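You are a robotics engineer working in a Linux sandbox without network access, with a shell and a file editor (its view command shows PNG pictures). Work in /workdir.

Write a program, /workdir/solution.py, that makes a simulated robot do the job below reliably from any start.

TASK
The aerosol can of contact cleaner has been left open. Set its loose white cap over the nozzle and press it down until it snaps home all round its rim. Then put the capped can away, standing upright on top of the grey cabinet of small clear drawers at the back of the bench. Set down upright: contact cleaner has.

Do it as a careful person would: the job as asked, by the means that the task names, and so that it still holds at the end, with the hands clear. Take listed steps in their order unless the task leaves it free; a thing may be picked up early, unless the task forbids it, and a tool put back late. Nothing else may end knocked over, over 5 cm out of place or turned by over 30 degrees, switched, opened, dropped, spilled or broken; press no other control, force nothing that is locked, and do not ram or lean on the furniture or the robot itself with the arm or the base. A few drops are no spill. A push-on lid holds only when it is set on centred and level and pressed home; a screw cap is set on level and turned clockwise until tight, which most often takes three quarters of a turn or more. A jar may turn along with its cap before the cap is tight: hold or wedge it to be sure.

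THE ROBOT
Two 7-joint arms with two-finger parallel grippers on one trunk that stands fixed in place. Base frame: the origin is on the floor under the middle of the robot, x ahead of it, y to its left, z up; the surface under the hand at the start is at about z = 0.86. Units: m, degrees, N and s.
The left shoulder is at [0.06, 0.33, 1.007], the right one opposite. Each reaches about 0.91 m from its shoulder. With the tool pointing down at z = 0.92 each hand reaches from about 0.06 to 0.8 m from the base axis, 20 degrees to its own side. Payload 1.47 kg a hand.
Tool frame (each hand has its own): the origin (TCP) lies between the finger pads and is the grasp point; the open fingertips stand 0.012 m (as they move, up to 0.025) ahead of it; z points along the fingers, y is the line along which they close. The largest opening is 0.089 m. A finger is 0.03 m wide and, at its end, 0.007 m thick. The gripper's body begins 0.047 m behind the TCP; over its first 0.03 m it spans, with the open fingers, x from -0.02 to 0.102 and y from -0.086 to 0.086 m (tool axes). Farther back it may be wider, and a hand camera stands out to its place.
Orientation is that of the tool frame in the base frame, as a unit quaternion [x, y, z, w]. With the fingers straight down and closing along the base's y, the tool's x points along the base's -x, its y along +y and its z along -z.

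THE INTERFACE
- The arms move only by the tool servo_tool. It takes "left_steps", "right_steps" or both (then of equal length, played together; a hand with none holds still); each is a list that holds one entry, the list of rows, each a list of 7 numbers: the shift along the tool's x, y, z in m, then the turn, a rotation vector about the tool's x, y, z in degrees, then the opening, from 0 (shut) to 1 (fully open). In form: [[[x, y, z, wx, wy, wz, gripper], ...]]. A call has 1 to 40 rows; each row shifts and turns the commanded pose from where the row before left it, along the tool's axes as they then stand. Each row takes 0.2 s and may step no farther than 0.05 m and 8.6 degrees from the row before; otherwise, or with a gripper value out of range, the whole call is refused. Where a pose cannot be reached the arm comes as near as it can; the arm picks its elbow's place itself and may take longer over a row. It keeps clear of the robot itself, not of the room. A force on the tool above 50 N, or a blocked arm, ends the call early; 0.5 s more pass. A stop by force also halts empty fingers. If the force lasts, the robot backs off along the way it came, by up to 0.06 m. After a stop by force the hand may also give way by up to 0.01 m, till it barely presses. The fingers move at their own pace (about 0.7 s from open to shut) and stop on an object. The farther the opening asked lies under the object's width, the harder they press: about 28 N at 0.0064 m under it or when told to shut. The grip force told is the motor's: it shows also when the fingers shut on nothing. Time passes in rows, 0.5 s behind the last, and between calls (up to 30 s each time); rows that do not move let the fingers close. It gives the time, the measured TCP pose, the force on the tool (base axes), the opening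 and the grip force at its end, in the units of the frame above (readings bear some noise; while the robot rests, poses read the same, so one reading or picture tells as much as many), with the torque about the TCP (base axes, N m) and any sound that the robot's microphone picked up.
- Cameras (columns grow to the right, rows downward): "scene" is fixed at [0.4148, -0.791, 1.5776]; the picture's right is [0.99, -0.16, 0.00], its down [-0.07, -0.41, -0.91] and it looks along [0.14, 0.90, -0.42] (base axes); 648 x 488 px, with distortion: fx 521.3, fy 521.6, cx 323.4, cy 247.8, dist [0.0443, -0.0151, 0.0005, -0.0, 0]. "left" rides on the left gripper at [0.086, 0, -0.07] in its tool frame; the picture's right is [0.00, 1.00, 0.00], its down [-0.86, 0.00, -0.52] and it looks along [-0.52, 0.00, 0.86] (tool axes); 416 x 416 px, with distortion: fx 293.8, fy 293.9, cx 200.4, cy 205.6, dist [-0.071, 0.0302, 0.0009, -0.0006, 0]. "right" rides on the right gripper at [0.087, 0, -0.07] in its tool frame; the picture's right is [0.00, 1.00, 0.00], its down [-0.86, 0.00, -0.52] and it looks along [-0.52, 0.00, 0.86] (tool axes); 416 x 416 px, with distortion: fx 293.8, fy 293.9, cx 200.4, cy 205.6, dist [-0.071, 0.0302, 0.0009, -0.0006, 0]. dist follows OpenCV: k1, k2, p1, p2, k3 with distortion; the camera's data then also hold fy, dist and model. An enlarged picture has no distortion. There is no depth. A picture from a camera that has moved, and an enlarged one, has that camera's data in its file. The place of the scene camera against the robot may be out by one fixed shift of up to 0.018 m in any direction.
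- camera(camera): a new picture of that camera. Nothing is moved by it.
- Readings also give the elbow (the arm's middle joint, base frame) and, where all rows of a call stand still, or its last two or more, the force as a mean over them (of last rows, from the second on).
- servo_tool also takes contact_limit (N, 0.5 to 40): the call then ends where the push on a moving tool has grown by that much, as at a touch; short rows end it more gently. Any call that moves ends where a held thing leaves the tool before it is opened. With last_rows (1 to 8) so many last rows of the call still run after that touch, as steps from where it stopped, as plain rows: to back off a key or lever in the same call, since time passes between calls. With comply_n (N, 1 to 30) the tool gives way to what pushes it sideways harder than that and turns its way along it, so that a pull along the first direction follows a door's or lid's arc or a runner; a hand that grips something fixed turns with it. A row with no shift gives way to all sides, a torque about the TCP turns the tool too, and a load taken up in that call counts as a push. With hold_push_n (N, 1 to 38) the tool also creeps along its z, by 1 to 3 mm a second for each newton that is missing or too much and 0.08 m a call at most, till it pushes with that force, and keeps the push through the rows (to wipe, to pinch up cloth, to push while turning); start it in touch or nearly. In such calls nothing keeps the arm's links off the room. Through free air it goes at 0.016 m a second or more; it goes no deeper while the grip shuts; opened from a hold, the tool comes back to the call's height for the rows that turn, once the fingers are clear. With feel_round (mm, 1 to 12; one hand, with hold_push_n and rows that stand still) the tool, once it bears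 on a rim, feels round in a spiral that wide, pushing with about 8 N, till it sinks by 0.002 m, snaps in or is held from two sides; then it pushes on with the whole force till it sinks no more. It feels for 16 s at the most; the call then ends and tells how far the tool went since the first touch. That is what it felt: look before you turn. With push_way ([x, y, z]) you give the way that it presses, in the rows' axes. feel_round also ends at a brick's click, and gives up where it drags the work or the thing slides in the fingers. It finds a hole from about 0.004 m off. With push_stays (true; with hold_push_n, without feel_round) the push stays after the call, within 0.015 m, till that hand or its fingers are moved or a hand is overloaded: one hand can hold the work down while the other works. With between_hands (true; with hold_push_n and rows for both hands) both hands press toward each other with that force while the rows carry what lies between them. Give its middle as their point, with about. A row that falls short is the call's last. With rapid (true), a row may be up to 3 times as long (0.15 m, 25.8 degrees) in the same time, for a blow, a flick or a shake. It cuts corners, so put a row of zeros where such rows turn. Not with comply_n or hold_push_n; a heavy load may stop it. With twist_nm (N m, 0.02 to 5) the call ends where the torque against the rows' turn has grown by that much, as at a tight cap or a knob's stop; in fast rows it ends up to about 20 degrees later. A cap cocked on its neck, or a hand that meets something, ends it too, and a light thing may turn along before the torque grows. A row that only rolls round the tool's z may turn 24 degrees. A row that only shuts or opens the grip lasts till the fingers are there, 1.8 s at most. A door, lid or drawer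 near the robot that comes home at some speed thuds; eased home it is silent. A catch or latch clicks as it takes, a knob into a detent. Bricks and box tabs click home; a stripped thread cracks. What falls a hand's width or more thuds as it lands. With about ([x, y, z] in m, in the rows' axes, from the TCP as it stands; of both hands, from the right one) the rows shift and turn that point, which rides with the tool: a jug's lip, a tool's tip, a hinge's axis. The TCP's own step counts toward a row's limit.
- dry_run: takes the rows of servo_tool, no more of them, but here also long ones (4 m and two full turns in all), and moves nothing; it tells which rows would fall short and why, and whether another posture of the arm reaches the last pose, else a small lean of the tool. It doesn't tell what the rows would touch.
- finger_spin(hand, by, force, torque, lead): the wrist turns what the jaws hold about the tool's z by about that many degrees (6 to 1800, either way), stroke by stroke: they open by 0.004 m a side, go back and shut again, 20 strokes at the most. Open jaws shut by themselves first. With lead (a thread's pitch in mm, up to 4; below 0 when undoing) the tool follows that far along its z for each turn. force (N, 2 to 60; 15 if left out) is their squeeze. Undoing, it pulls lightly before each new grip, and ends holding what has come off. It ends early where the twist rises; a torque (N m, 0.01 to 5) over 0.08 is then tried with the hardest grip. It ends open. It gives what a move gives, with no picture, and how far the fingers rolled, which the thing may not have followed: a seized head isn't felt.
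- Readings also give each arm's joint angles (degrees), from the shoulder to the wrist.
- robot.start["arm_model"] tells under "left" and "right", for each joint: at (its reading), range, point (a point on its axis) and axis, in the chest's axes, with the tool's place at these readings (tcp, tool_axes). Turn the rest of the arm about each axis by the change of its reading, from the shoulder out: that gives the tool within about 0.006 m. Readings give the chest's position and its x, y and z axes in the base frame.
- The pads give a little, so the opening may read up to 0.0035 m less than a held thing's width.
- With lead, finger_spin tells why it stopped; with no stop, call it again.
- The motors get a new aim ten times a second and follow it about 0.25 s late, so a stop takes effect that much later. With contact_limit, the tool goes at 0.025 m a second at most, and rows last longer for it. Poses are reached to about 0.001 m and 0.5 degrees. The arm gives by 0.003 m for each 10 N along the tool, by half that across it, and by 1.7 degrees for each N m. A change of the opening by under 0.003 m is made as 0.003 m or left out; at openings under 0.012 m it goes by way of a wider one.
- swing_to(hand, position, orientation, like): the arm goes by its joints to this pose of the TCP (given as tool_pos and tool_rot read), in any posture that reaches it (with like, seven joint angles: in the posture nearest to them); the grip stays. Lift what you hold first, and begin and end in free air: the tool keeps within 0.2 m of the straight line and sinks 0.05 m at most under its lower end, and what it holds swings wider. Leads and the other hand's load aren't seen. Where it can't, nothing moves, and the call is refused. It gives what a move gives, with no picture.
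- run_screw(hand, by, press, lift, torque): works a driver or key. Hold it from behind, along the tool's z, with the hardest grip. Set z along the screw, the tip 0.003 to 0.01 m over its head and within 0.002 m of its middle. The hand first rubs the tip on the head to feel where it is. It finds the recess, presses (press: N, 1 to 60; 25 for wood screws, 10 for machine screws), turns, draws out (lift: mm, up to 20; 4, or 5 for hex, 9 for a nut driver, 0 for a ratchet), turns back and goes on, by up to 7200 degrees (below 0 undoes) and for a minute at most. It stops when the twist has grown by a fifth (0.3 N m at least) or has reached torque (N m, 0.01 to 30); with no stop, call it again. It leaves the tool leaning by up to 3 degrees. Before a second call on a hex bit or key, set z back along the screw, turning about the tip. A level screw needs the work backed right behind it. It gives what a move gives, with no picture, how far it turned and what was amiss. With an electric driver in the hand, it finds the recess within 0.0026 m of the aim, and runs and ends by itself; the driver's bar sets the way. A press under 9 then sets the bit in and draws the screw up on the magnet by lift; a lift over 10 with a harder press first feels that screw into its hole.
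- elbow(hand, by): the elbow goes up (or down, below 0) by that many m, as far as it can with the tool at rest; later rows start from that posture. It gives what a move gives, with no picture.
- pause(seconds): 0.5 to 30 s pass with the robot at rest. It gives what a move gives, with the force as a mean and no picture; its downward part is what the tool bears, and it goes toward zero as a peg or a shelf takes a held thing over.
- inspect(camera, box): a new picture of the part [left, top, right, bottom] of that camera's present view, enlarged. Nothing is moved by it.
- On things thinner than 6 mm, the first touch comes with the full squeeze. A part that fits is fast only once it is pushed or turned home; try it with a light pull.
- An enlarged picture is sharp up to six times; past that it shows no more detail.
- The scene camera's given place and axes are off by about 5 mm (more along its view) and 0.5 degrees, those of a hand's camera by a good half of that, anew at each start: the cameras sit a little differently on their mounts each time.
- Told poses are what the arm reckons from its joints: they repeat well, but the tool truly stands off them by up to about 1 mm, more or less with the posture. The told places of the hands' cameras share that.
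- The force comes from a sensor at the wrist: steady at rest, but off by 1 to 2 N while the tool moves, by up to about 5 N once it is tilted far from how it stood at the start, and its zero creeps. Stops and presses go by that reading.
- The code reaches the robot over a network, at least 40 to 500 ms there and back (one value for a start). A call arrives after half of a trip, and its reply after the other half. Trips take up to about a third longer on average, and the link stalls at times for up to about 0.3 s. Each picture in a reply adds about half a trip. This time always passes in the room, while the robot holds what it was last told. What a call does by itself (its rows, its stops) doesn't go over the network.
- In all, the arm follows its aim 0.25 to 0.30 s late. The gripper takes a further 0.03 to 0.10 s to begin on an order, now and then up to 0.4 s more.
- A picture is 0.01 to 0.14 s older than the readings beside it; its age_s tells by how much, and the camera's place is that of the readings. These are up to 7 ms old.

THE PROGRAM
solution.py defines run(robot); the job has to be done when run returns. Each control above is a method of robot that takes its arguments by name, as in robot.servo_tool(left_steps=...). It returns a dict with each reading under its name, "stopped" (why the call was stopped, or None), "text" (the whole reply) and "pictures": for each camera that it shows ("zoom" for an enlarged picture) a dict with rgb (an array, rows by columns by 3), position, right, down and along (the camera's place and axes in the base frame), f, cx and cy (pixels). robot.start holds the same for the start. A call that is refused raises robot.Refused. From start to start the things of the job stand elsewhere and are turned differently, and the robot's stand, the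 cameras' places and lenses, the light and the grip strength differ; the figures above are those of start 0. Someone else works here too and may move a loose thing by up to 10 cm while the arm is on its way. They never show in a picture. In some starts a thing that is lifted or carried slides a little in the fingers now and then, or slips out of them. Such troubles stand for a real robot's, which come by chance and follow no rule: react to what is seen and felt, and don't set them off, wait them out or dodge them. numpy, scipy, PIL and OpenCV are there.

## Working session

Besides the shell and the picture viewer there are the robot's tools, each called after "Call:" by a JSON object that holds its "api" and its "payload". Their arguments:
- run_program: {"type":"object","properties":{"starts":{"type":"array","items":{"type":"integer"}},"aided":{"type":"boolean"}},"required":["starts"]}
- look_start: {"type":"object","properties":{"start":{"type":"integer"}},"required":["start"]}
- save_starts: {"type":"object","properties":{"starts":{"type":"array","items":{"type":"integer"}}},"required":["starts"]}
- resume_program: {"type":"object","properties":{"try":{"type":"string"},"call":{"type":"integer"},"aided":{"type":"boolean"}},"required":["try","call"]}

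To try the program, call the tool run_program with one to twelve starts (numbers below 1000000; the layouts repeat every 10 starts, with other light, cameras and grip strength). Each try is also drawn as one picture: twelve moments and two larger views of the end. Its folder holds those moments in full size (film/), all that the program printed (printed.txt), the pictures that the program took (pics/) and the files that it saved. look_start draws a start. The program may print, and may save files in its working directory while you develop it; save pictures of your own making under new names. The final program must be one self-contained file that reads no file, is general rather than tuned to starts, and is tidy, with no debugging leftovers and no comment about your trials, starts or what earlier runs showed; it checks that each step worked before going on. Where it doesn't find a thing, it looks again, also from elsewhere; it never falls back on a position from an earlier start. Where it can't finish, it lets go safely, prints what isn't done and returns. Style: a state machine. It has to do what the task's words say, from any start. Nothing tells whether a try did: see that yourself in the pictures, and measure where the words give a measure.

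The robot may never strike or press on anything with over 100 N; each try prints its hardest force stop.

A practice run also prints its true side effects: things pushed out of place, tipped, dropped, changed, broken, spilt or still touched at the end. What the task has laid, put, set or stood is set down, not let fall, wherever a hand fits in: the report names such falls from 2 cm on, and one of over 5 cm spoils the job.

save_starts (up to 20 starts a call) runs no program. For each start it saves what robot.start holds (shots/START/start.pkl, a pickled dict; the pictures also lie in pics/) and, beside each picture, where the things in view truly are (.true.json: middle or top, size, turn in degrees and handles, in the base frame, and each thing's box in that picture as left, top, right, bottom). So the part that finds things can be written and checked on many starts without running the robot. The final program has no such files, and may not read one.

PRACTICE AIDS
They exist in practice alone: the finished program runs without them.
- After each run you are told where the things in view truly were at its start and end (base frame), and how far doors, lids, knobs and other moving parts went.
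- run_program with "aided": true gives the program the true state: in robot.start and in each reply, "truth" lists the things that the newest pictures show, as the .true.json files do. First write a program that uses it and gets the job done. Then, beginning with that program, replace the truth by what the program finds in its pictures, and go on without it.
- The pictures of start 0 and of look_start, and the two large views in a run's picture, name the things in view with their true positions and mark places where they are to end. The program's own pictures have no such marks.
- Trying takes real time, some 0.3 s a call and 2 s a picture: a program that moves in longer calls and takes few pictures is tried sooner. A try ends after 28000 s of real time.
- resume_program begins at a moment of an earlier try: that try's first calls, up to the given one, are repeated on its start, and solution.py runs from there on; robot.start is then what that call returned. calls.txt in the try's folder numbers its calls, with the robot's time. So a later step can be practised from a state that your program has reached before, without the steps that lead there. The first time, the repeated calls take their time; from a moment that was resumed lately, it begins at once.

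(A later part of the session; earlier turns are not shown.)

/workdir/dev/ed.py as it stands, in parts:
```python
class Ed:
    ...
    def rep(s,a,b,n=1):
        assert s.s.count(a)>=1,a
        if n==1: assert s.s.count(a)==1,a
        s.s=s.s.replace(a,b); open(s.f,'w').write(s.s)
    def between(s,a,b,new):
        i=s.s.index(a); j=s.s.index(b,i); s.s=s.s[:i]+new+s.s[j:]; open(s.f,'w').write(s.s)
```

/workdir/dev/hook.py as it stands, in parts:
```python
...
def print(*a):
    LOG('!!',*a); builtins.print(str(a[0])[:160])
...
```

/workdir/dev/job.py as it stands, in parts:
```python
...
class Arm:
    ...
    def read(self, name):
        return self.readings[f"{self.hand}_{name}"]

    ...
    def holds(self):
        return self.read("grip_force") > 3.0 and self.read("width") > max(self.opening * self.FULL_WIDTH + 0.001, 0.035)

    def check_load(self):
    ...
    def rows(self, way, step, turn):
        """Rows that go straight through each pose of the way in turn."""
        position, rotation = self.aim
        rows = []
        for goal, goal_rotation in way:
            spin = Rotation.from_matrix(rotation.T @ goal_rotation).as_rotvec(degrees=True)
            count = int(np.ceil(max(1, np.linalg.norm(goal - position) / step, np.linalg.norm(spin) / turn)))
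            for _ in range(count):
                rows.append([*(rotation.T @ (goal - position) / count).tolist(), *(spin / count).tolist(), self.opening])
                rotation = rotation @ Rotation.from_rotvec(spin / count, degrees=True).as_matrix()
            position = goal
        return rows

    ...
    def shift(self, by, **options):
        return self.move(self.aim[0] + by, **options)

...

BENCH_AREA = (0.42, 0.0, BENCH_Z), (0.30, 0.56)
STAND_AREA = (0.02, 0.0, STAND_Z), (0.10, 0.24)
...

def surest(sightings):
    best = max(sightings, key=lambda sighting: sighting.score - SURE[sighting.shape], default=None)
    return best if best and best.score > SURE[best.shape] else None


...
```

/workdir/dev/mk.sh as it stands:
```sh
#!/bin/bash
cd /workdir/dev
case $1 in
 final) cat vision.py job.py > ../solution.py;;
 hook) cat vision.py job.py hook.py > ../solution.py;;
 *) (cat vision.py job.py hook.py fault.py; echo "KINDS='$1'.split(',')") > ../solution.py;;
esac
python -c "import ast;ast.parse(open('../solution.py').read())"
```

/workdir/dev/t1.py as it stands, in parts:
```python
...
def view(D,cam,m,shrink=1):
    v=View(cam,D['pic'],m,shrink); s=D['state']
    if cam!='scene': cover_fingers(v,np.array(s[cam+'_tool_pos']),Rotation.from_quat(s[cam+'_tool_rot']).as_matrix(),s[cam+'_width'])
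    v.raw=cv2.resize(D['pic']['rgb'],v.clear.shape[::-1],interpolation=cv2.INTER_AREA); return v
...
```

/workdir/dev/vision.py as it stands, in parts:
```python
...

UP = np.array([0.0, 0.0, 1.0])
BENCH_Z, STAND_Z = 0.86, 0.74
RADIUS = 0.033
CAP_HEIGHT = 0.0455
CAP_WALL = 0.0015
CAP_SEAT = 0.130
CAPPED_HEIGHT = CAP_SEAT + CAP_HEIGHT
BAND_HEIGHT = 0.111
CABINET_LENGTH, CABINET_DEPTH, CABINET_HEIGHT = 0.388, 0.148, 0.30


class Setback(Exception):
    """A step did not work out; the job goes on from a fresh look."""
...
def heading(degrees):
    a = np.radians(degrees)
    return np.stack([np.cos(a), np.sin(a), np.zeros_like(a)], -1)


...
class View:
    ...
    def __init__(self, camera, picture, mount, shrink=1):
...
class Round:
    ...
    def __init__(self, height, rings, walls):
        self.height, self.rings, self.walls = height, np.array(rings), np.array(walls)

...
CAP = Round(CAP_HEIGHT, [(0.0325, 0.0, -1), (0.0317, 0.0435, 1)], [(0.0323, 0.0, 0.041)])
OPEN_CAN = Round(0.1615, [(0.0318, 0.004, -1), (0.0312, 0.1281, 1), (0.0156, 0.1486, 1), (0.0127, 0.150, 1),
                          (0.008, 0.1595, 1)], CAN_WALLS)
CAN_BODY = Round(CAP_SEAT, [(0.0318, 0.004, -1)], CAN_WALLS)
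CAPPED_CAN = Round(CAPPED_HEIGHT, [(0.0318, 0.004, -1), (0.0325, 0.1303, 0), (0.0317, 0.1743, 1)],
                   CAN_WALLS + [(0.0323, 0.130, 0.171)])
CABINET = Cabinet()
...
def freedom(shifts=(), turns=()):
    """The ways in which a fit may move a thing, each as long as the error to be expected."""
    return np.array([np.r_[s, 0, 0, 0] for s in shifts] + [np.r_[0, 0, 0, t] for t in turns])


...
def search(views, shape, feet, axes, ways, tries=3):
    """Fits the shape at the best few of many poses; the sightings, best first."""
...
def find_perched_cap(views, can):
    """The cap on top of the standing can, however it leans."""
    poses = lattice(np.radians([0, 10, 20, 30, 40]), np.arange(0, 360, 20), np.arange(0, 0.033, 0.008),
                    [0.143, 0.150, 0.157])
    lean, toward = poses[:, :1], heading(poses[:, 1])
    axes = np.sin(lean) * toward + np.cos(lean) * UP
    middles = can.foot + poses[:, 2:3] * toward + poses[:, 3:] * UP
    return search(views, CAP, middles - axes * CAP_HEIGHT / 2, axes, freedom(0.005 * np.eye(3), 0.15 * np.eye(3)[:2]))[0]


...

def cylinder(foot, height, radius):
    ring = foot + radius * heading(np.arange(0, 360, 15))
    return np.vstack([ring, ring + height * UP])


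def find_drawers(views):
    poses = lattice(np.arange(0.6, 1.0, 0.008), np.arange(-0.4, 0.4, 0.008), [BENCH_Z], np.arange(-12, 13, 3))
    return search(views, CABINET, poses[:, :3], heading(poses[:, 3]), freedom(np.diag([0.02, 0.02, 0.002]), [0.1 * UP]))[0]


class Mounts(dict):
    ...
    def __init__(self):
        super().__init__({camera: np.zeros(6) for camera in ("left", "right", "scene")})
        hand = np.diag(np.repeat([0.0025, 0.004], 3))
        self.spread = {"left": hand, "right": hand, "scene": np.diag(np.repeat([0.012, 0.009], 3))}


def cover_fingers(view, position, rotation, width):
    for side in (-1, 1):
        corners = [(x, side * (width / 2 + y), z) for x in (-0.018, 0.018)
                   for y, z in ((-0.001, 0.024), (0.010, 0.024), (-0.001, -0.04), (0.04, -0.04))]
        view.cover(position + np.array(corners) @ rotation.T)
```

```bash
cd /workdir/dev; sed -n 430,900p job.py
```

```text
                   key=lambda roll: min(self.room_for_hand(self.arm.yaw_at(self.cap.foot, roll), front), 0.02))

    def look_over_cap(self):
        """Measures the standing cap and which way up it is; gives the hand's yaw for taking it."""
        arm = self.arm
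        roll = self.roomiest_roll()
        other, yaw = (arm.yaw_at(self.cap.foot, r) for r in (roll + 110 if roll < 170 else roll - 110, roll))
        self.cap, views = self.look_over(self.cap, other, yaw)
        if np.mean([mouth_evidence(view, self.cap) for view in views]) > SURE_OF_MOUTH:
            self.cap = reversed_ends(self.cap)
        return yaw

    def grip_cap(self):
        arm = self.arm
        arm.move(self.cap.foot + 0.11 * UP)
        grasp = self.look_closely(self.cap).foot + CAP_GRASP * UP
        arm.move(at_height(grasp, arm.aim[0][2]))
        if arm.move(grasp, touch=4):
            raise Setback("the fingers met something on the way down to the cap")
        arm.take(CAP_OPENING)
        self.rest = arm.aim

    def take_cap(self):
        self.measure_can()
        yaw = self.look_over_cap()
        if self.cap.axis[2] < 0:
            return self.lay_cap_down
        if self.room_for_hand(yaw) < 0.008:
            return self.move_can
        self.grip_cap()
        return self.seat_cap

    def look_past_cap(self, aside):
        """Brings the held cap over the can, or this far beyond it, and looks down."""
        arm = self.arm
        rotation = tool_axes(0, bearing(-arm.aim[1][:, 0]))
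        over = arm.within_reach(at_height(self.can.foot - aside * rotation[:, 0], OVER_CAN_Z))
        arm.follow(arm.raised(OVER_CAN_Z), (over, rotation))
        view = arm.look()
        view.cover(cylinder(over - (CAP_GRASP + 0.001) * UP, 0.05, RADIUS + 0.001))
        return view

    def hover_over_can(self):
        """Makes sure that the can is under the cap; if it has been moved, finds it anew."""
        seen = find_standing([self.look_past_cap(0.0)], OPEN_CAN, self.can.foot, (0.03, 0.03), 0.002)[0]
        if seen.score > SURE_HALF_HIDDEN and apart(seen.foot, self.can.foot) < 0.003:
            return
        for aside in (0.05, 0.05, 0.12, 0.05):
            expected = self.can
            self.can = self.spot_nearby(self.look_past_cap(aside), expected) or expected
            if self.can is not expected and apart(self.can.foot, expected.foot) < 0.02:
                return
        raise Setback("the can is not where it was seen")

    def seat_cap(self):
        arm = self.arm
        self.hover_over_can()
        tcp = arm.pose()[0]
        hang = tcp[2] - find_held_cap(arm.last_view(2), tcp, -CAP_GRASP - 0.026, -CAP_GRASP + 0.004).foot[2]
        seat = self.can.foot + (CAP_SEAT + hang) * UP
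        if apart(seat, arm.aim[0]) > 0.001:
            arm.move(at_height(seat, OVER_CAN_Z))
        arm.sounds = ""
        if not arm.move(seat - 0.022 * UP, touch=4) or arm.pose()[0][2] > seat[2] + 0.014:
            raise Setback("the cap did not settle on the can's rim")
        arm.grip(1.0)
        arm.follow(arm.raised(TRAVEL_Z))
        self.can = self.can._replace(shape=CAPPED_CAN)
        return self.press_cap

    def press_cap(self):
        """Presses on the middle of the cap with the shut fingers until it snaps home."""
        self.measure_can()
        arm = self.arm
        top = self.can.foot + (CAPPED_HEIGHT + 0.025) * UP
        arm.grip(0.0)
        arm.move(top + 0.02 * UP)
        unloaded = arm.push()
        if not arm.move(top - 0.015 * UP, touch=4) or abs(arm.pose()[0][2] - top[2]) > 0.008:
            raise Setback("the cap is not at the height of the can's rim")
        for depth in (0.014, 0.004, 0.004, 0.004):
            arm.shift(-depth * UP, step=0.0015, pressing=True)
            if arm.push() - unloaded > PRESS_FORCE:
                break
        arm.move(top + 0.03 * UP, step=0.01)
        arm.grip(1.0)
        self.cap_home = "snap" in arm.sounds or self.cap_bears_can()
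        arm.sounds = ""
        if not self.cap_home:
            raise Setback("the cap has not snapped home")
        arm.follow(arm.raised(TRAVEL_Z))
        return self.survey if self.cabinet else self.find_cabinet

    def cap_bears_can(self):
        """A light pull: a cap that is home brings the can's weight with it."""
        arm = self.arm
        grasp = self.can.foot + (CAP_SEAT + CAP_GRASP) * UP
        if arm.move(grasp, touch=4):
            raise Setback("the fingers met the cap")
        empty = arm.push()
        arm.take(CAP_OPENING)
        self.rest = arm.aim
        arm.shift(0.006 * UP, step=0.002)
        arm.call("pause", seconds=0.6)
        weight = empty - arm.push()
        arm.move(grasp - 0.004 * UP, touch=3)
        arm.grip(1.0)
        return weight > 1.0

    # ---- putting the can away

    def grip_can(self):
        """Grips the standing can from the side, coming in over bare bench."""
        arm = self.arm
        grasp = self.can.foot + CAN_GRASP * UP

        def room(pose):
            back = -level_way(pose[1])
            return min(self.bench.clearance(grasp + 0.09 * back, grasp + 0.2 * back), 0.04)

        poses = [arm.from_the_side(grasp, CAN_SLOPE, veer) for veer in (0, -12, -24, 12, -36, 24)]
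        for _, rotation, posture in sorted(poses, key=room, reverse=True):
            ready = grasp - 0.12 * level_way(rotation) + 0.04 * UP
            with suppress(Setback):
                arm.swing(at_height(ready, TRAVEL_Z + 0.06), rotation, posture)
                if arm.reaches((ready, rotation), (grasp, rotation), (grasp + 0.15 * UP, rotation)):
                    break
        else:
            raise Setback("the can is out of reach")
        self.look_closely(self.can)
        arm.move(ready)
        grasp = self.look_closely(self.can).foot + CAN_GRASP * UP
        if arm.move(grasp, touch=4):
            raise Setback("the fingers met something on the way to the can")
        arm.take(0.0)
        self.rest = arm.aim

    def take_can(self):
        self.use(self.right)
        self.grip_can()
        return self.carry_can

    def berth(self):
        """The spot on the front right of the cabinet's top, which is open to above, and the hand's axes there."""
        back = self.cabinet.axis
        place = self.cabinet.foot + CABINET_HEIGHT * UP - 0.015 * back - 0.115 * np.cross(UP, back)
        return place, tool_axes(CAN_SLOPE - 90, bearing(self.right.shoulder - place) + 20)

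    def hang_of_can(self):
        """How far the foot of the held can is below the TCP."""
        if "pop" in self.arm.sounds:
            raise Setback("the cap has popped off")
        tcp = self.arm.pose()[0]
        cap = find_held_cap(self.arm.look(3), tcp, -CAP_HEIGHT - 0.016, CAP_SEAT - CAN_GRASP + 0.008)
        if cap.score < SURE_IN_HAND:
            raise Setback("the can does not hang upright in the fingers")
        return CAP_SEAT + tcp[2] - cap.foot[2]

    def carry_can(self):
        """Brings the can before the cabinet, sees how it hangs in the fingers, and sets it down by touch."""
        arm = self.arm
        place, rotation = self.berth()
        way_in = level_way(rotation)

        def way_to(z):
            return arm.raised(BENCH_Z + CAN_GRASP + 0.12), (at_height(place - 0.17 * way_in, z), rotation)

        heights = place[2] + CAN_GRASP + np.arange(0.10, 0.015, -0.01)
        ceiling = next((z for z in heights if arm.reaches(*way_to(z), (at_height(place, z + 0.005), rotation))), None)
        if ceiling is None:
            raise Setback("the cabinet's top is out of reach")
        arm.follow(*way_to(min(ceiling, place[2] + CAN_GRASP + 0.06)))
        hang = self.hang_of_can()
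        if ceiling - hang < place[2] + 0.012:
            raise Setback("the can has slid too far in the fingers")
        height = min(ceiling, place[2] + hang + 0.06)
        arm.follow(arm.raised(height), (at_height(place, height), rotation), step=0.03)
        touched = arm.move(place + (CAN_GRASP - 0.02) * UP, touch=3)
        if not touched or abs(arm.pose()[0][2] - self.hang_of_can() - place[2]) > 0.015:
            raise Setback("the can has not come down on the cabinet's top")
        arm.grip(1.0)
        arm.shift(-0.14 * way_in, step=0.02)
        return self.check_result

    def visit_cabinet(self):
        """A can that is not on the bench may have come to stand on the cabinet."""
        arm = self.use(self.right)
        place, rotation = self.berth()
        lookout = place - 0.32 * level_way(rotation) + 0.17 * UP
        arm.swing(lookout, rotation, arm.from_the_side(lookout, CAN_SLOPE)[2])
        return self.check_result

    def check_result(self):
        """Looks for the capped can standing on the cabinet, with the hand drawn back."""
        arm = self.arm
        place, rotation = self.berth()
        for distance, height in ((0.24, 0.17), (0.32, 0.20)):
            arm.move(place - distance * level_way(rotation) + height * UP)
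            if surest(find_standing([arm.look()], CAPPED_CAN, place, (0.06, 0.06), 0.002, 3)):
                self.put_away = True
                return None
        raise Setback("the can is not seen standing on the cabinet")

    # ---- recovering

    def put_back(self):
        """Sets the held thing down by touch at its resting place; a level hand is sloped if it has to go lower."""
        arm = self.arm
        goal, rotation = self.rest
        with suppress(Setback):
            if arm.aim[0][0] > 0.74:
                arm.shift(0.02 * UP - 0.17 * level_way(arm.aim[1]), step=0.02)
            if apart(arm.aim[0], goal) > 0.01:
                height = goal[2] + 0.21
                arm.follow(arm.raised(height), (arm.within_reach(at_height(goal, height), rotation), rotation))
            if arm.aim[0][2] > goal[2] + 0.11:
                arm.move(goal + 0.105 * UP)
        with suppress(Setback):
            if arm.loaded and not arm.move(at_height(arm.aim[0], goal[2] - 0.015), touch=3) and is_level(rotation):
                arm.move(arm.aim[0], tool_axes(CAP_TURN[1] - 90, bearing(-rotation[:, 2])))
                arm.move(at_height(arm.aim[0], BENCH_Z + 0.015), touch=3)
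        return self.stand_back

    def stand_back(self):
        """Opens the hand and draws it back into free air."""
        arm = self.arm
        with suppress(Setback):
            arm.grip(1.0)
            position, rotation = arm.aim
            if position[2] < BENCH_Z + 0.2 or position[0] > 0.7:
                arm.shift(-0.1 * (level_way(rotation) if is_level(rotation) else rotation[:, 2]), step=0.02)
        with suppress(Setback):
            arm.follow(arm.raised(TRAVEL_Z))
        return self.survey

    def free_spot(self, thing, height, slope, other):
        """A side pose for standing a thing on the bench: the nearest with room for it, the hand and the other thing."""
        def merit(pose):
            spot, back = pose[0], -level_way(pose[1])
            room = self.bench.clearance(spot, spot + (0.3 if slope < 15 else 0.1) * back, thing)
            if other:
                room = min(room, from_line(other.foot[None], spot, spot + 0.36 * back)[0] - 0.11)
            return min(room, 0.08) - 0.05 * apart(spot, thing.foot)

        spots = lattice(np.arange(0.22, 0.35, 0.03), np.arange(-0.22, 0.17, 0.03), [BENCH_Z + height])
        spots = [spot for spot in spots if max(apart(spot, arm.shoulder) for arm in (self.arm, self.right)) < 0.55]
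        return max((self.arm.from_the_side(spot, slope) for spot in spots), key=merit)

    def bring(self, goal, rotation, posture, other):
        """Carries the held thing to a pose over the bench, low where the way is free, and sets it down."""
        arm = self.arm
        self.rest = arm.aim
        low = max(goal[2], arm.aim[0][2]) + 0.075
        way = arm.raised(low), (at_height(goal, low), rotation)
        passes = np.linspace(arm.aim[0], goal, 10)
        if (other is None or min(apart(point, other.foot) for point in passes) > 0.22) and arm.reaches(*way):
            arm.follow(*way)
        else:
            arm.follow(arm.raised(TRAVEL_Z))
            arm.swing(at_height(goal, TRAVEL_Z + 0.02), rotation, posture)
        self.rest = goal, rotation
        return self.put_back

    def move_can(self):
        """Stands the can where it is in reach and leaves room round the cap."""
        self.use(self.left if apart(self.can.foot, self.right.shoulder) > 0.7 else self.right)
        pose = self.free_spot(self.can, CAN_GRASP, CAN_SLOPE, self.cap)
        self.grip_can()
        self.can_moved = True
        return self.bring(*pose, None)

    def move_cap(self):
        """Stands the cap where the right hand reaches it."""
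        arm = self.use_nearer_arm(self.cap.foot)
        yaw = self.look_over_cap()
        if self.cap.axis[2] < 0:
            return self.lay_cap_down
        if self.room_for_hand(yaw) < 0.008:
            return self.move_can
        spot = self.free_spot(self.cap, CAP_GRASP, CAP_TURN[1], self.can)[0]
        self.grip_cap()
        self.cap = self.cap._replace(foot=at_height(spot, BENCH_Z))
        return self.bring(*arm.overhead(spot, 0, arm.yaw_at(spot, self.roomiest_roll())), self.can)

    def search_stand(self):
        """A cap that is not seen on the bench may have rolled onto the robot's stand, or lean on the can."""
        arm, views = self.use(self.right), []
        for lookout in STAND_LOOKOUTS:
            arm.swing(*arm.overhead(*lookout))
            views.append(arm.look())
        self.cap = Survey(views, *STAND_AREA).cap()
        if self.cap:
            return self.fetch_cap
        if not self.can_moved:
            return self.move_can
        raise Setback("the cap is nowhere to be seen")

    def fetch_cap(self):
        """Brings the cap from the stand to the bench, with the hand leaning away from the bench's edge."""
        arm = self.use_nearer_arm(self.cap.foot)
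        spot = self.free_spot(self.cap, RADIUS, CAP_TURN[1], self.can)[0]
        grasp = at_height(CAP.middle(self.cap.foot, self.cap.axis), STAND_Z + RADIUS)
        pitch = np.interp(grasp[0], [0.07, 0.095], [0, 12])
        rotation = tool_axes(pitch, 0)
        arm.swing(*arm.overhead(at_height(grasp, TRAVEL_Z) + [0.05, 0, 0], 0, 0))
        arm.move(grasp - 0.15 * rotation[:, 2], rotation)
        if arm.move(grasp, touch=4) and arm.pose()[0][2] > grasp[2] + 0.008:
            raise Setback("the fingers met something on the way down to the stand")
        arm.take(0.0)
        self.rest = arm.aim
        arm.shift(-0.15 * rotation[:, 2], step=0.03)
        return self.bring(*arm.overhead(spot, pitch, 0), self.can)

    def lift_crooked_cap(self):
        """Takes the cap off the can along its own axis, to set it on anew."""
        self.can = self.can._replace(shape=CAN_BODY)
        self.cap = find_perched_cap(self.measure_can(), self.can)
        if self.cap.score < SURE_PERCHED:
            raise Setback("the cap is not on the can")
        arm, axis = self.arm, self.cap.axis
        grasp = self.cap.foot + CAP_GRASP * axis
        sense = 1 if heading(arm.yaw_at(grasp, 110)) @ axis < 0 else -1
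        yaw = bearing(-sense * axis)
        rotation = tool_axes(sense * lean(self.cap), yaw)
        spot = self.free_spot(self.cap, CAP_GRASP, CAP_TURN[1], self.can)[0]
        arm.swing(*arm.overhead(arm.within_reach(at_height(grasp, TRAVEL_Z)), 0, yaw))
        arm.move(grasp + 0.06 * axis, rotation)
        if arm.move(grasp, touch=3):
            raise Setback("the fingers met something on the way to the cap")
        arm.take(CAP_OPENING)
        self.rest = spot, tool_axes(0, yaw)
        self.can = self.can._replace(shape=OPEN_CAN)
        arm.shift(0.045 * axis, step=0.01)
        return self.seat_cap

    @staticmethod
    def refine_lying(views, thing):
        poses = lattice(*[np.arange(-0.03, 0.031, 0.003)] * 2, [0.0], bearing(thing.axis) + np.arange(-16, 17, 4))
        middle = thing.shape.middle(thing.foot, thing.axis)
        seen = find_lying(views, thing.shape, middle + poses[:, :3], heading(poses[:, 3]))[0]
        if seen.score < SURE_CLOSE_UP:
            raise Setback("it does not lie where it was seen")
        return seen

    def measure_lying(self, thing):
        """Measures a thing on its side from above, with the camera toward its top."""
        arm = self.arm
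        over = arm.within_reach(at_height(thing.shape.middle(thing.foot, thing.axis), TRAVEL_Z))
        arm.swing(*arm.overhead(over, 0, bearing(-thing.axis)))
        views = [arm.look()]
        arm.shift(-0.04 * UP - 0.04 * unit(at_height(over - arm.shoulder, 0.0)))
        return self.refine_lying(views + [arm.look()], thing)

    def grip_from_above(self, grasp, pitch, yaw, opening):
        arm = self.arm
        rotation = tool_axes(pitch, yaw)
        if apart(arm.within_reach(grasp + 0.075 * UP, rotation), grasp) > 0.005:
            rotation = tool_axes(0, yaw)
        arm.follow((arm.within_reach(grasp + 0.2 * UP), tool_axes(0, yaw)), (grasp + 0.075 * UP, rotation))
        if arm.move(grasp, touch=4) and arm.pose()[0][2] > grasp[2] + 0.008:
            raise Setback("the fingers met something on the way down")
        arm.take(opening)

    def stand_can_up(self):
        self.use_nearer_arm(self.can.shape.middle(self.can.foot, self.can.axis))
        pose = self.free_spot(self.can, CAN_GRASP, CAN_SLOPE, None)
        can = self.measure_lying(self.can)
        self.grip_from_above(can.foot + CAN_GRASP * can.axis + 0.002 * UP, CAN_SLOPE, bearing(-can.axis), 0.0)
        return self.bring(*pose, None)

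    def quarter_turn(self, grasp, yaw):
        """Turns the cap so that what faces the camera's side of the hand comes to face up."""
        if self.room_for_hand(yaw, 0.16) < 0.012:
            return self.move_can
        pitch, slope = CAP_TURN
        pose = self.free_spot(self.cap, CAP_GRASP + 0.006, slope, self.can)
        self.grip_from_above(grasp, pitch, yaw, CAP_OPENING)
        return self.bring(*pose, self.can)

    def lay_cap_down(self):
        """A cap that stands on its head is first laid on its side."""
        arm = self.arm
        yaw = arm.yaw_at(self.cap.foot, self.roomiest_roll(0.16))
        arm.swing(*arm.overhead(arm.within_reach(at_height(self.cap.foot, TRAVEL_Z)), 0, yaw))
        return self.quarter_turn(at_height(self.cap.foot, BENCH_Z + CAP_GRASP), yaw)

    def stand_cap_up(self):
        """Looks into the nearer end of the lying cap to tell its mouth from its top, then stands it up."""
        arm = self.use_nearer_arm(self.cap.foot)
        cap = self.cap if self.cap.axis @ (arm.shoulder - self.cap.foot) > 0 else reversed_ends(self.cap)
        middle = CAP.middle(cap.foot, cap.axis)
        arm.swing(*arm.overhead(at_height(middle + 0.16 * cap.axis, BENCH_Z + 0.26), 15, bearing(-cap.axis)))
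        view = arm.look()
        seen = self.refine_lying([view], cap)
        self.cap = self.measure_lying(reversed_ends(seen) if mouth_evidence(view, seen) > SURE_OF_MOUTH else seen)
        return self.quarter_turn(self.cap.foot + CAP_GRASP * self.cap.axis + 0.002 * UP, bearing(-self.cap.axis))


def run(robot):
    Job(robot).run()
```

```bash
cd /workdir/dev; cp vision.py vision_v3.py; cp job.py job_v3.py; cat ed.py; awk 'length>120{print FILENAME": "FNR": "length}' vision.py job.py; cat vision.py job.py > /tmp/all.py; python -m pyflakes /tmp/all.py 2>&1 | head; python - <<'E'
import re,collections
s=open('/tmp/all.py').read()
names=re.findall(r'def (\w+)',s)+re.findall(r'^([A-Z_]+)\b',s,re.M)+re.findall(r'self\.(\w+)',s)
for n in sorted(set(names)):
    c=len(re.findall(r'\b'+n+r'\b',s))
    if c<=1: print(n,c)
E
cat hook.py; cat sm.sh
```

```text
class Ed:
    def __init__(s,f): s.f=f; s.s=open(f).read()
    def rep(s,a,b,n=1):
        assert s.s.count(a)>=1,a
        if n==1: assert s.s.count(a)==1,a
        s.s=s.s.replace(a,b); open(s.f,'w').write(s.s)
    def between(s,a,b,new):
        i=s.s.index(a); j=s.s.index(b,i); s.s=s.s[:i]+new+s.s[j:]; open(s.f,'w').write(s.s)
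vision.py: 340: 121
vision.py: 379: 123
job.py: 122: 121
python3.13: No module named pyflakes

# ---------------- practice hook
import builtins, pickle, time as _time
np.set_printoptions(precision=4,suppress=True,linewidth=200)
def LOG(*a):
    with open('log.txt','a') as f: builtins.print(*a,file=f)
def print(*a):
    LOG('!!',*a); builtins.print(str(a[0])[:160])
TRUTH={}; NP=[0]; STATE=['']
def _wrap_call(old):
    def call(self,control,**k):
        rep=old(self,control,**k)
        for t in (rep.get('truth') or []): TRUTH[t['name']]=t
        if control=='camera':
            self.readings['hand']=self.hand
            NP[0]+=1
            pickle.dump({'pic':rep['pictures'][k['camera']],'cam':k['camera'],'state':{a:b for a,b in self.readings.items() if a not in('pictures','arm_model','truth')},'truth':dict(TRUTH),'mount':dict(self.mounts)},open(f'p{NP[0]:02d}_{STATE[0]}.pkl','wb'))
            LOG(f' pic{NP[0]}',*[(n[:3],TRUTH[n]['centre'],TRUTH[n]['tilt']) for n in('lid','contact cleaner can') if n in TRUTH])
        elif control=='dry_run': LOG(' dry',rep['text'][:200])
        else:
            LOG(f" {rep['time']:.0f}s {control[:5]} {self.hand[0]} {self.pose()[0]} F={self.read('ft_force')} w={self.read('width')} g={self.read('grip_force')} q={np.round(self.read('joint angles')).astype(int)}",'STOP' if rep['stopped'] else '',*[l for l in rep['text'].splitlines() if l.startswith('heard')])
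        return rep
    return call
Arm.call=_wrap_call(Arm.call)
NAMES={CAN_BODY:'body',CAP:'cap',OPEN_CAN:'open',CAPPED_CAN:'capped',CABINET:'cab'}
def _wrap_search(old):
    def search(views,shape,*a,**k):
        t=_time.time(); r=old(views,shape,*a,**k); LOG('  see',NAMES.get(shape),len(views),r[0].foot,r[0].axis.round(2),[round(float(s.score),2) for s in r],f'{_time.time()-t:.1f}s'); return r
    return search
search=_wrap_search(search)
def _wrap_state(n):
    old=getattr(Job,n)
    def f(self,*a,**k):
        if n not in('look_over','cap_bears_can','free_spot','hang_of_can'): STATE[0]=n.replace('_','-'); LOG('==',n,self.arm.hand[0]); builtins.print(n,end=' ') if n not in NOMINAL else None
        r=old(self,*a,**k)
        if n=='look_over': LOG('  over',r[0].foot,round(r[0].score,2))
        if n=='cap_bears_can': LOG('  '+n,r); builtins.print('bears',r)
        if n=='hang_of_can': LOG('  hang',round(r,3))
        if n=='free_spot': LOG('  '+n,r[0])
        return r
    f.__name__=n; setattr(Job,n,f)
NOMINAL='survey find_cabinet take_cap seat_cap press_cap take_can carry_can check_result stand_back put_back'.split()
_mouth=mouth_evidence
def mouth_evidence(*a):
    r=_mouth(*a); LOG('  mouth',round(r,2)); return r
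for n in 'survey search_stand fetch_cap lift_crooked_cap visit_cabinet move_can lay_cap_down stand_cap_up free_spot find_cabinet take_cap seat_cap press_cap take_can carry_can check_result put_back stand_back stand_can_up turn_cap move_cap look_over hang_of_can cap_bears_can'.split():
    if hasattr(Job,n): _wrap_state(n)
#!/bin/bash
# brief log
for r in "$@"; do echo "--- $r"; grep -E "^==|^!!|heard|mouth|free_spot|bears|STOP" /workdir/runs/$r/log.txt | sed -E 's/ q=\[[^]]*\]//; s/ F=\[[^]]*\]//' | cut -c1-110 | awk '{ if ($1=="==") printf "[%s] ", $2; else if ($1=="!!") printf "\n%s\n", $0; else printf "{%s} ", $0 } END {print ""}' | tr -s ' '; done
```

```bash
cd /workdir/dev; python - <<'E'
from ed import Ed
v=Ed('vision.py')
v.rep('''    return search(views, CAP, middles - axes * CAP_HEIGHT / 2, axes, freedom(0.005 * np.eye(3), 0.15 * np.eye(3)[:2]))[0]
''','''    ways = freedom(0.005 * np.eye(3), 0.15 * np.eye(3)[:2])
    return search(views, CAP, middles - axes * CAP_HEIGHT / 2, axes, ways)[0]
''')
v.rep('''    return search(views, CABINET, poses[:, :3], heading(poses[:, 3]), freedom(np.diag([0.02, 0.02, 0.002]), [0.1 * UP]))[0]
''','''    ways = freedom(np.diag([0.02, 0.02, 0.002]), [0.1 * UP])
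    return search(views, CABINET, poses[:, :3], heading(poses[:, 3]), ways)[0]
''')
v.rep('''def find_drawers(views):
''','''def find_drawers(views):
    """The cabinet at the back of the bench, its front toward the robot."""
''')
v.rep('''        super().__init__({camera: np.zeros(6) for camera in ("left", "right", "scene")})
        hand = np.diag(np.repeat([0.0025, 0.004], 3))
        self.spread = {"left": hand, "right": hand, "scene": np.diag(np.repeat([0.012, 0.009], 3))}
''','''        super().__init__({camera: np.zeros(6) for camera in ("left", "right")})
        self.spread = {camera: np.diag(np.repeat([0.0025, 0.004], 3)) for camera in self}
''')
v.rep('''UP = np.array([0.0, 0.0, 1.0])
BENCH_Z, STAND_Z = 0.86, 0.74
RADIUS = 0.033
CAP_HEIGHT = 0.0455
CAP_WALL = 0.0015
CAP_SEAT = 0.130
CAPPED_HEIGHT = CAP_SEAT + CAP_HEIGHT
BAND_HEIGHT = 0.111
CABINET_LENGTH, CABINET_DEPTH, CABINET_HEIGHT = 0.388, 0.148, 0.30

''','''UP = np.array([0.0, 0.0, 1.0])

# Sizes of the room and the things, in m.
BENCH_Z, STAND_Z = 0.86, 0.74
RADIUS = 0.033
CAP_HEIGHT, CAP_WALL = 0.0455, 0.0015
CAP_SEAT = 0.130  # the cap's rim over the can's foot
CAPPED_HEIGHT = CAP_SEAT + CAP_HEIGHT
BAND_HEIGHT = 0.111  # the teal band of the label over the can's foot
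CABINET_LENGTH, CABINET_DEPTH, CABINET_HEIGHT = 0.388, 0.148, 0.30

''')
v.rep('''def cylinder(foot, height, radius):
''','''def cylinder(foot, height, radius):
    """Points round both ends of an upright cylinder."""
''')
v.rep('''def cover_fingers(view, position, rotation, width):
''','''def cover_fingers(view, position, rotation, width):
    """Marks what the hand's own fingers hide in its camera's view."""
''')
j=Ed('job.py')
j.rep('''                rows.append([*(rotation.T @ (goal - position) / count).tolist(), *(spin / count).tolist(), self.opening])
''','''                shift = rotation.T @ (goal - position) / count
                rows.append([*shift.tolist(), *(spin / count).tolist(), self.opening])
''')
j.rep('''        return self.read("grip_force") > 3.0 and self.read("width") > max(self.opening * self.FULL_WIDTH + 0.001, 0.035)
''','''        least_width = max(self.opening * self.FULL_WIDTH + 0.001, 0.035)
        return self.read("grip_force") > 3.0 and self.read("width") > least_width
''')
j.between('BENCH_AREA = ','\n\ndef surest','''# Where to search (middle, half sides) and where to look from (TCP, pitch, yaw).
BENCH_AREA = (0.42, 0.0, BENCH_Z), (0.30, 0.56)
STAND_AREA = (0.02, 0.0, STAND_Z), (0.10, 0.24)
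BENCH_LOOKOUTS = [((0.29, -0.08, 1.31), -8, 10), ((0.45, -0.08, 1.22), -5, 0), ((0.26, -0.33, 1.27), -10, 0),
                  ((0.26, 0.31, 1.27), -10, 0), ((0.42, 0.22, 1.22), 0, 0)]
STAND_LOOKOUTS = [((0.13, -0.08, 1.15), -15, 10), ((0.13, 0.05, 1.12), -15, 20)]
CABINET_LOOKOUTS = [((0.45, -0.02, 1.31), 35, 0), ((0.42, -0.16, 1.32), 38, 10), ((0.38, -0.30, 1.28), 40, 10)]

# How things are handled.
TRAVEL_Z = BENCH_Z + 0.28
OVER_CAN_Z = BENCH_Z + 0.225
CAP_GRASP, CAN_GRASP = 0.028, 0.095  # the TCP over the thing's foot
CAP_OPENING = 0.66
CAN_SLOPE = 5  # degrees under level at which the fingers hold the can
CAP_TURN = 15, 28  # the fingers' pitch before the cap's quarter turn, and their slope after it
CROOKED = 8  # degrees of lean from which a cap on the can is set on anew
PRESS_FORCE = 22
MOST_SURVEYS, MOST_LIKE_SETBACKS = 30, 5

# The least scores at which a sighting counts.
SURE = {CAP: 0.50, OPEN_CAN: 0.46, CAPPED_CAN: 0.46, CAN_BODY: 0.50, CABINET: 0.38}
SURE_CLOSE_UP = 0.38
SURE_PERCHED = 0.55
SURE_IN_HAND = 0.33
SURE_HALF_HIDDEN = 0.26
SURE_OF_MOUTH = 0.28
''')
E
awk 'length>120{print FILENAME": "FNR": "length}' vision.py job.py; ./mk.sh final; tail -5 ../solution.py; grep -n "truth\|open(" ../solution.py
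```

```text
        return self.quarter_turn(self.cap.foot + CAP_GRASP * self.cap.axis + 0.002 * UP, bearing(-self.cap.axis))


def run(robot):
    Job(robot).run()
```

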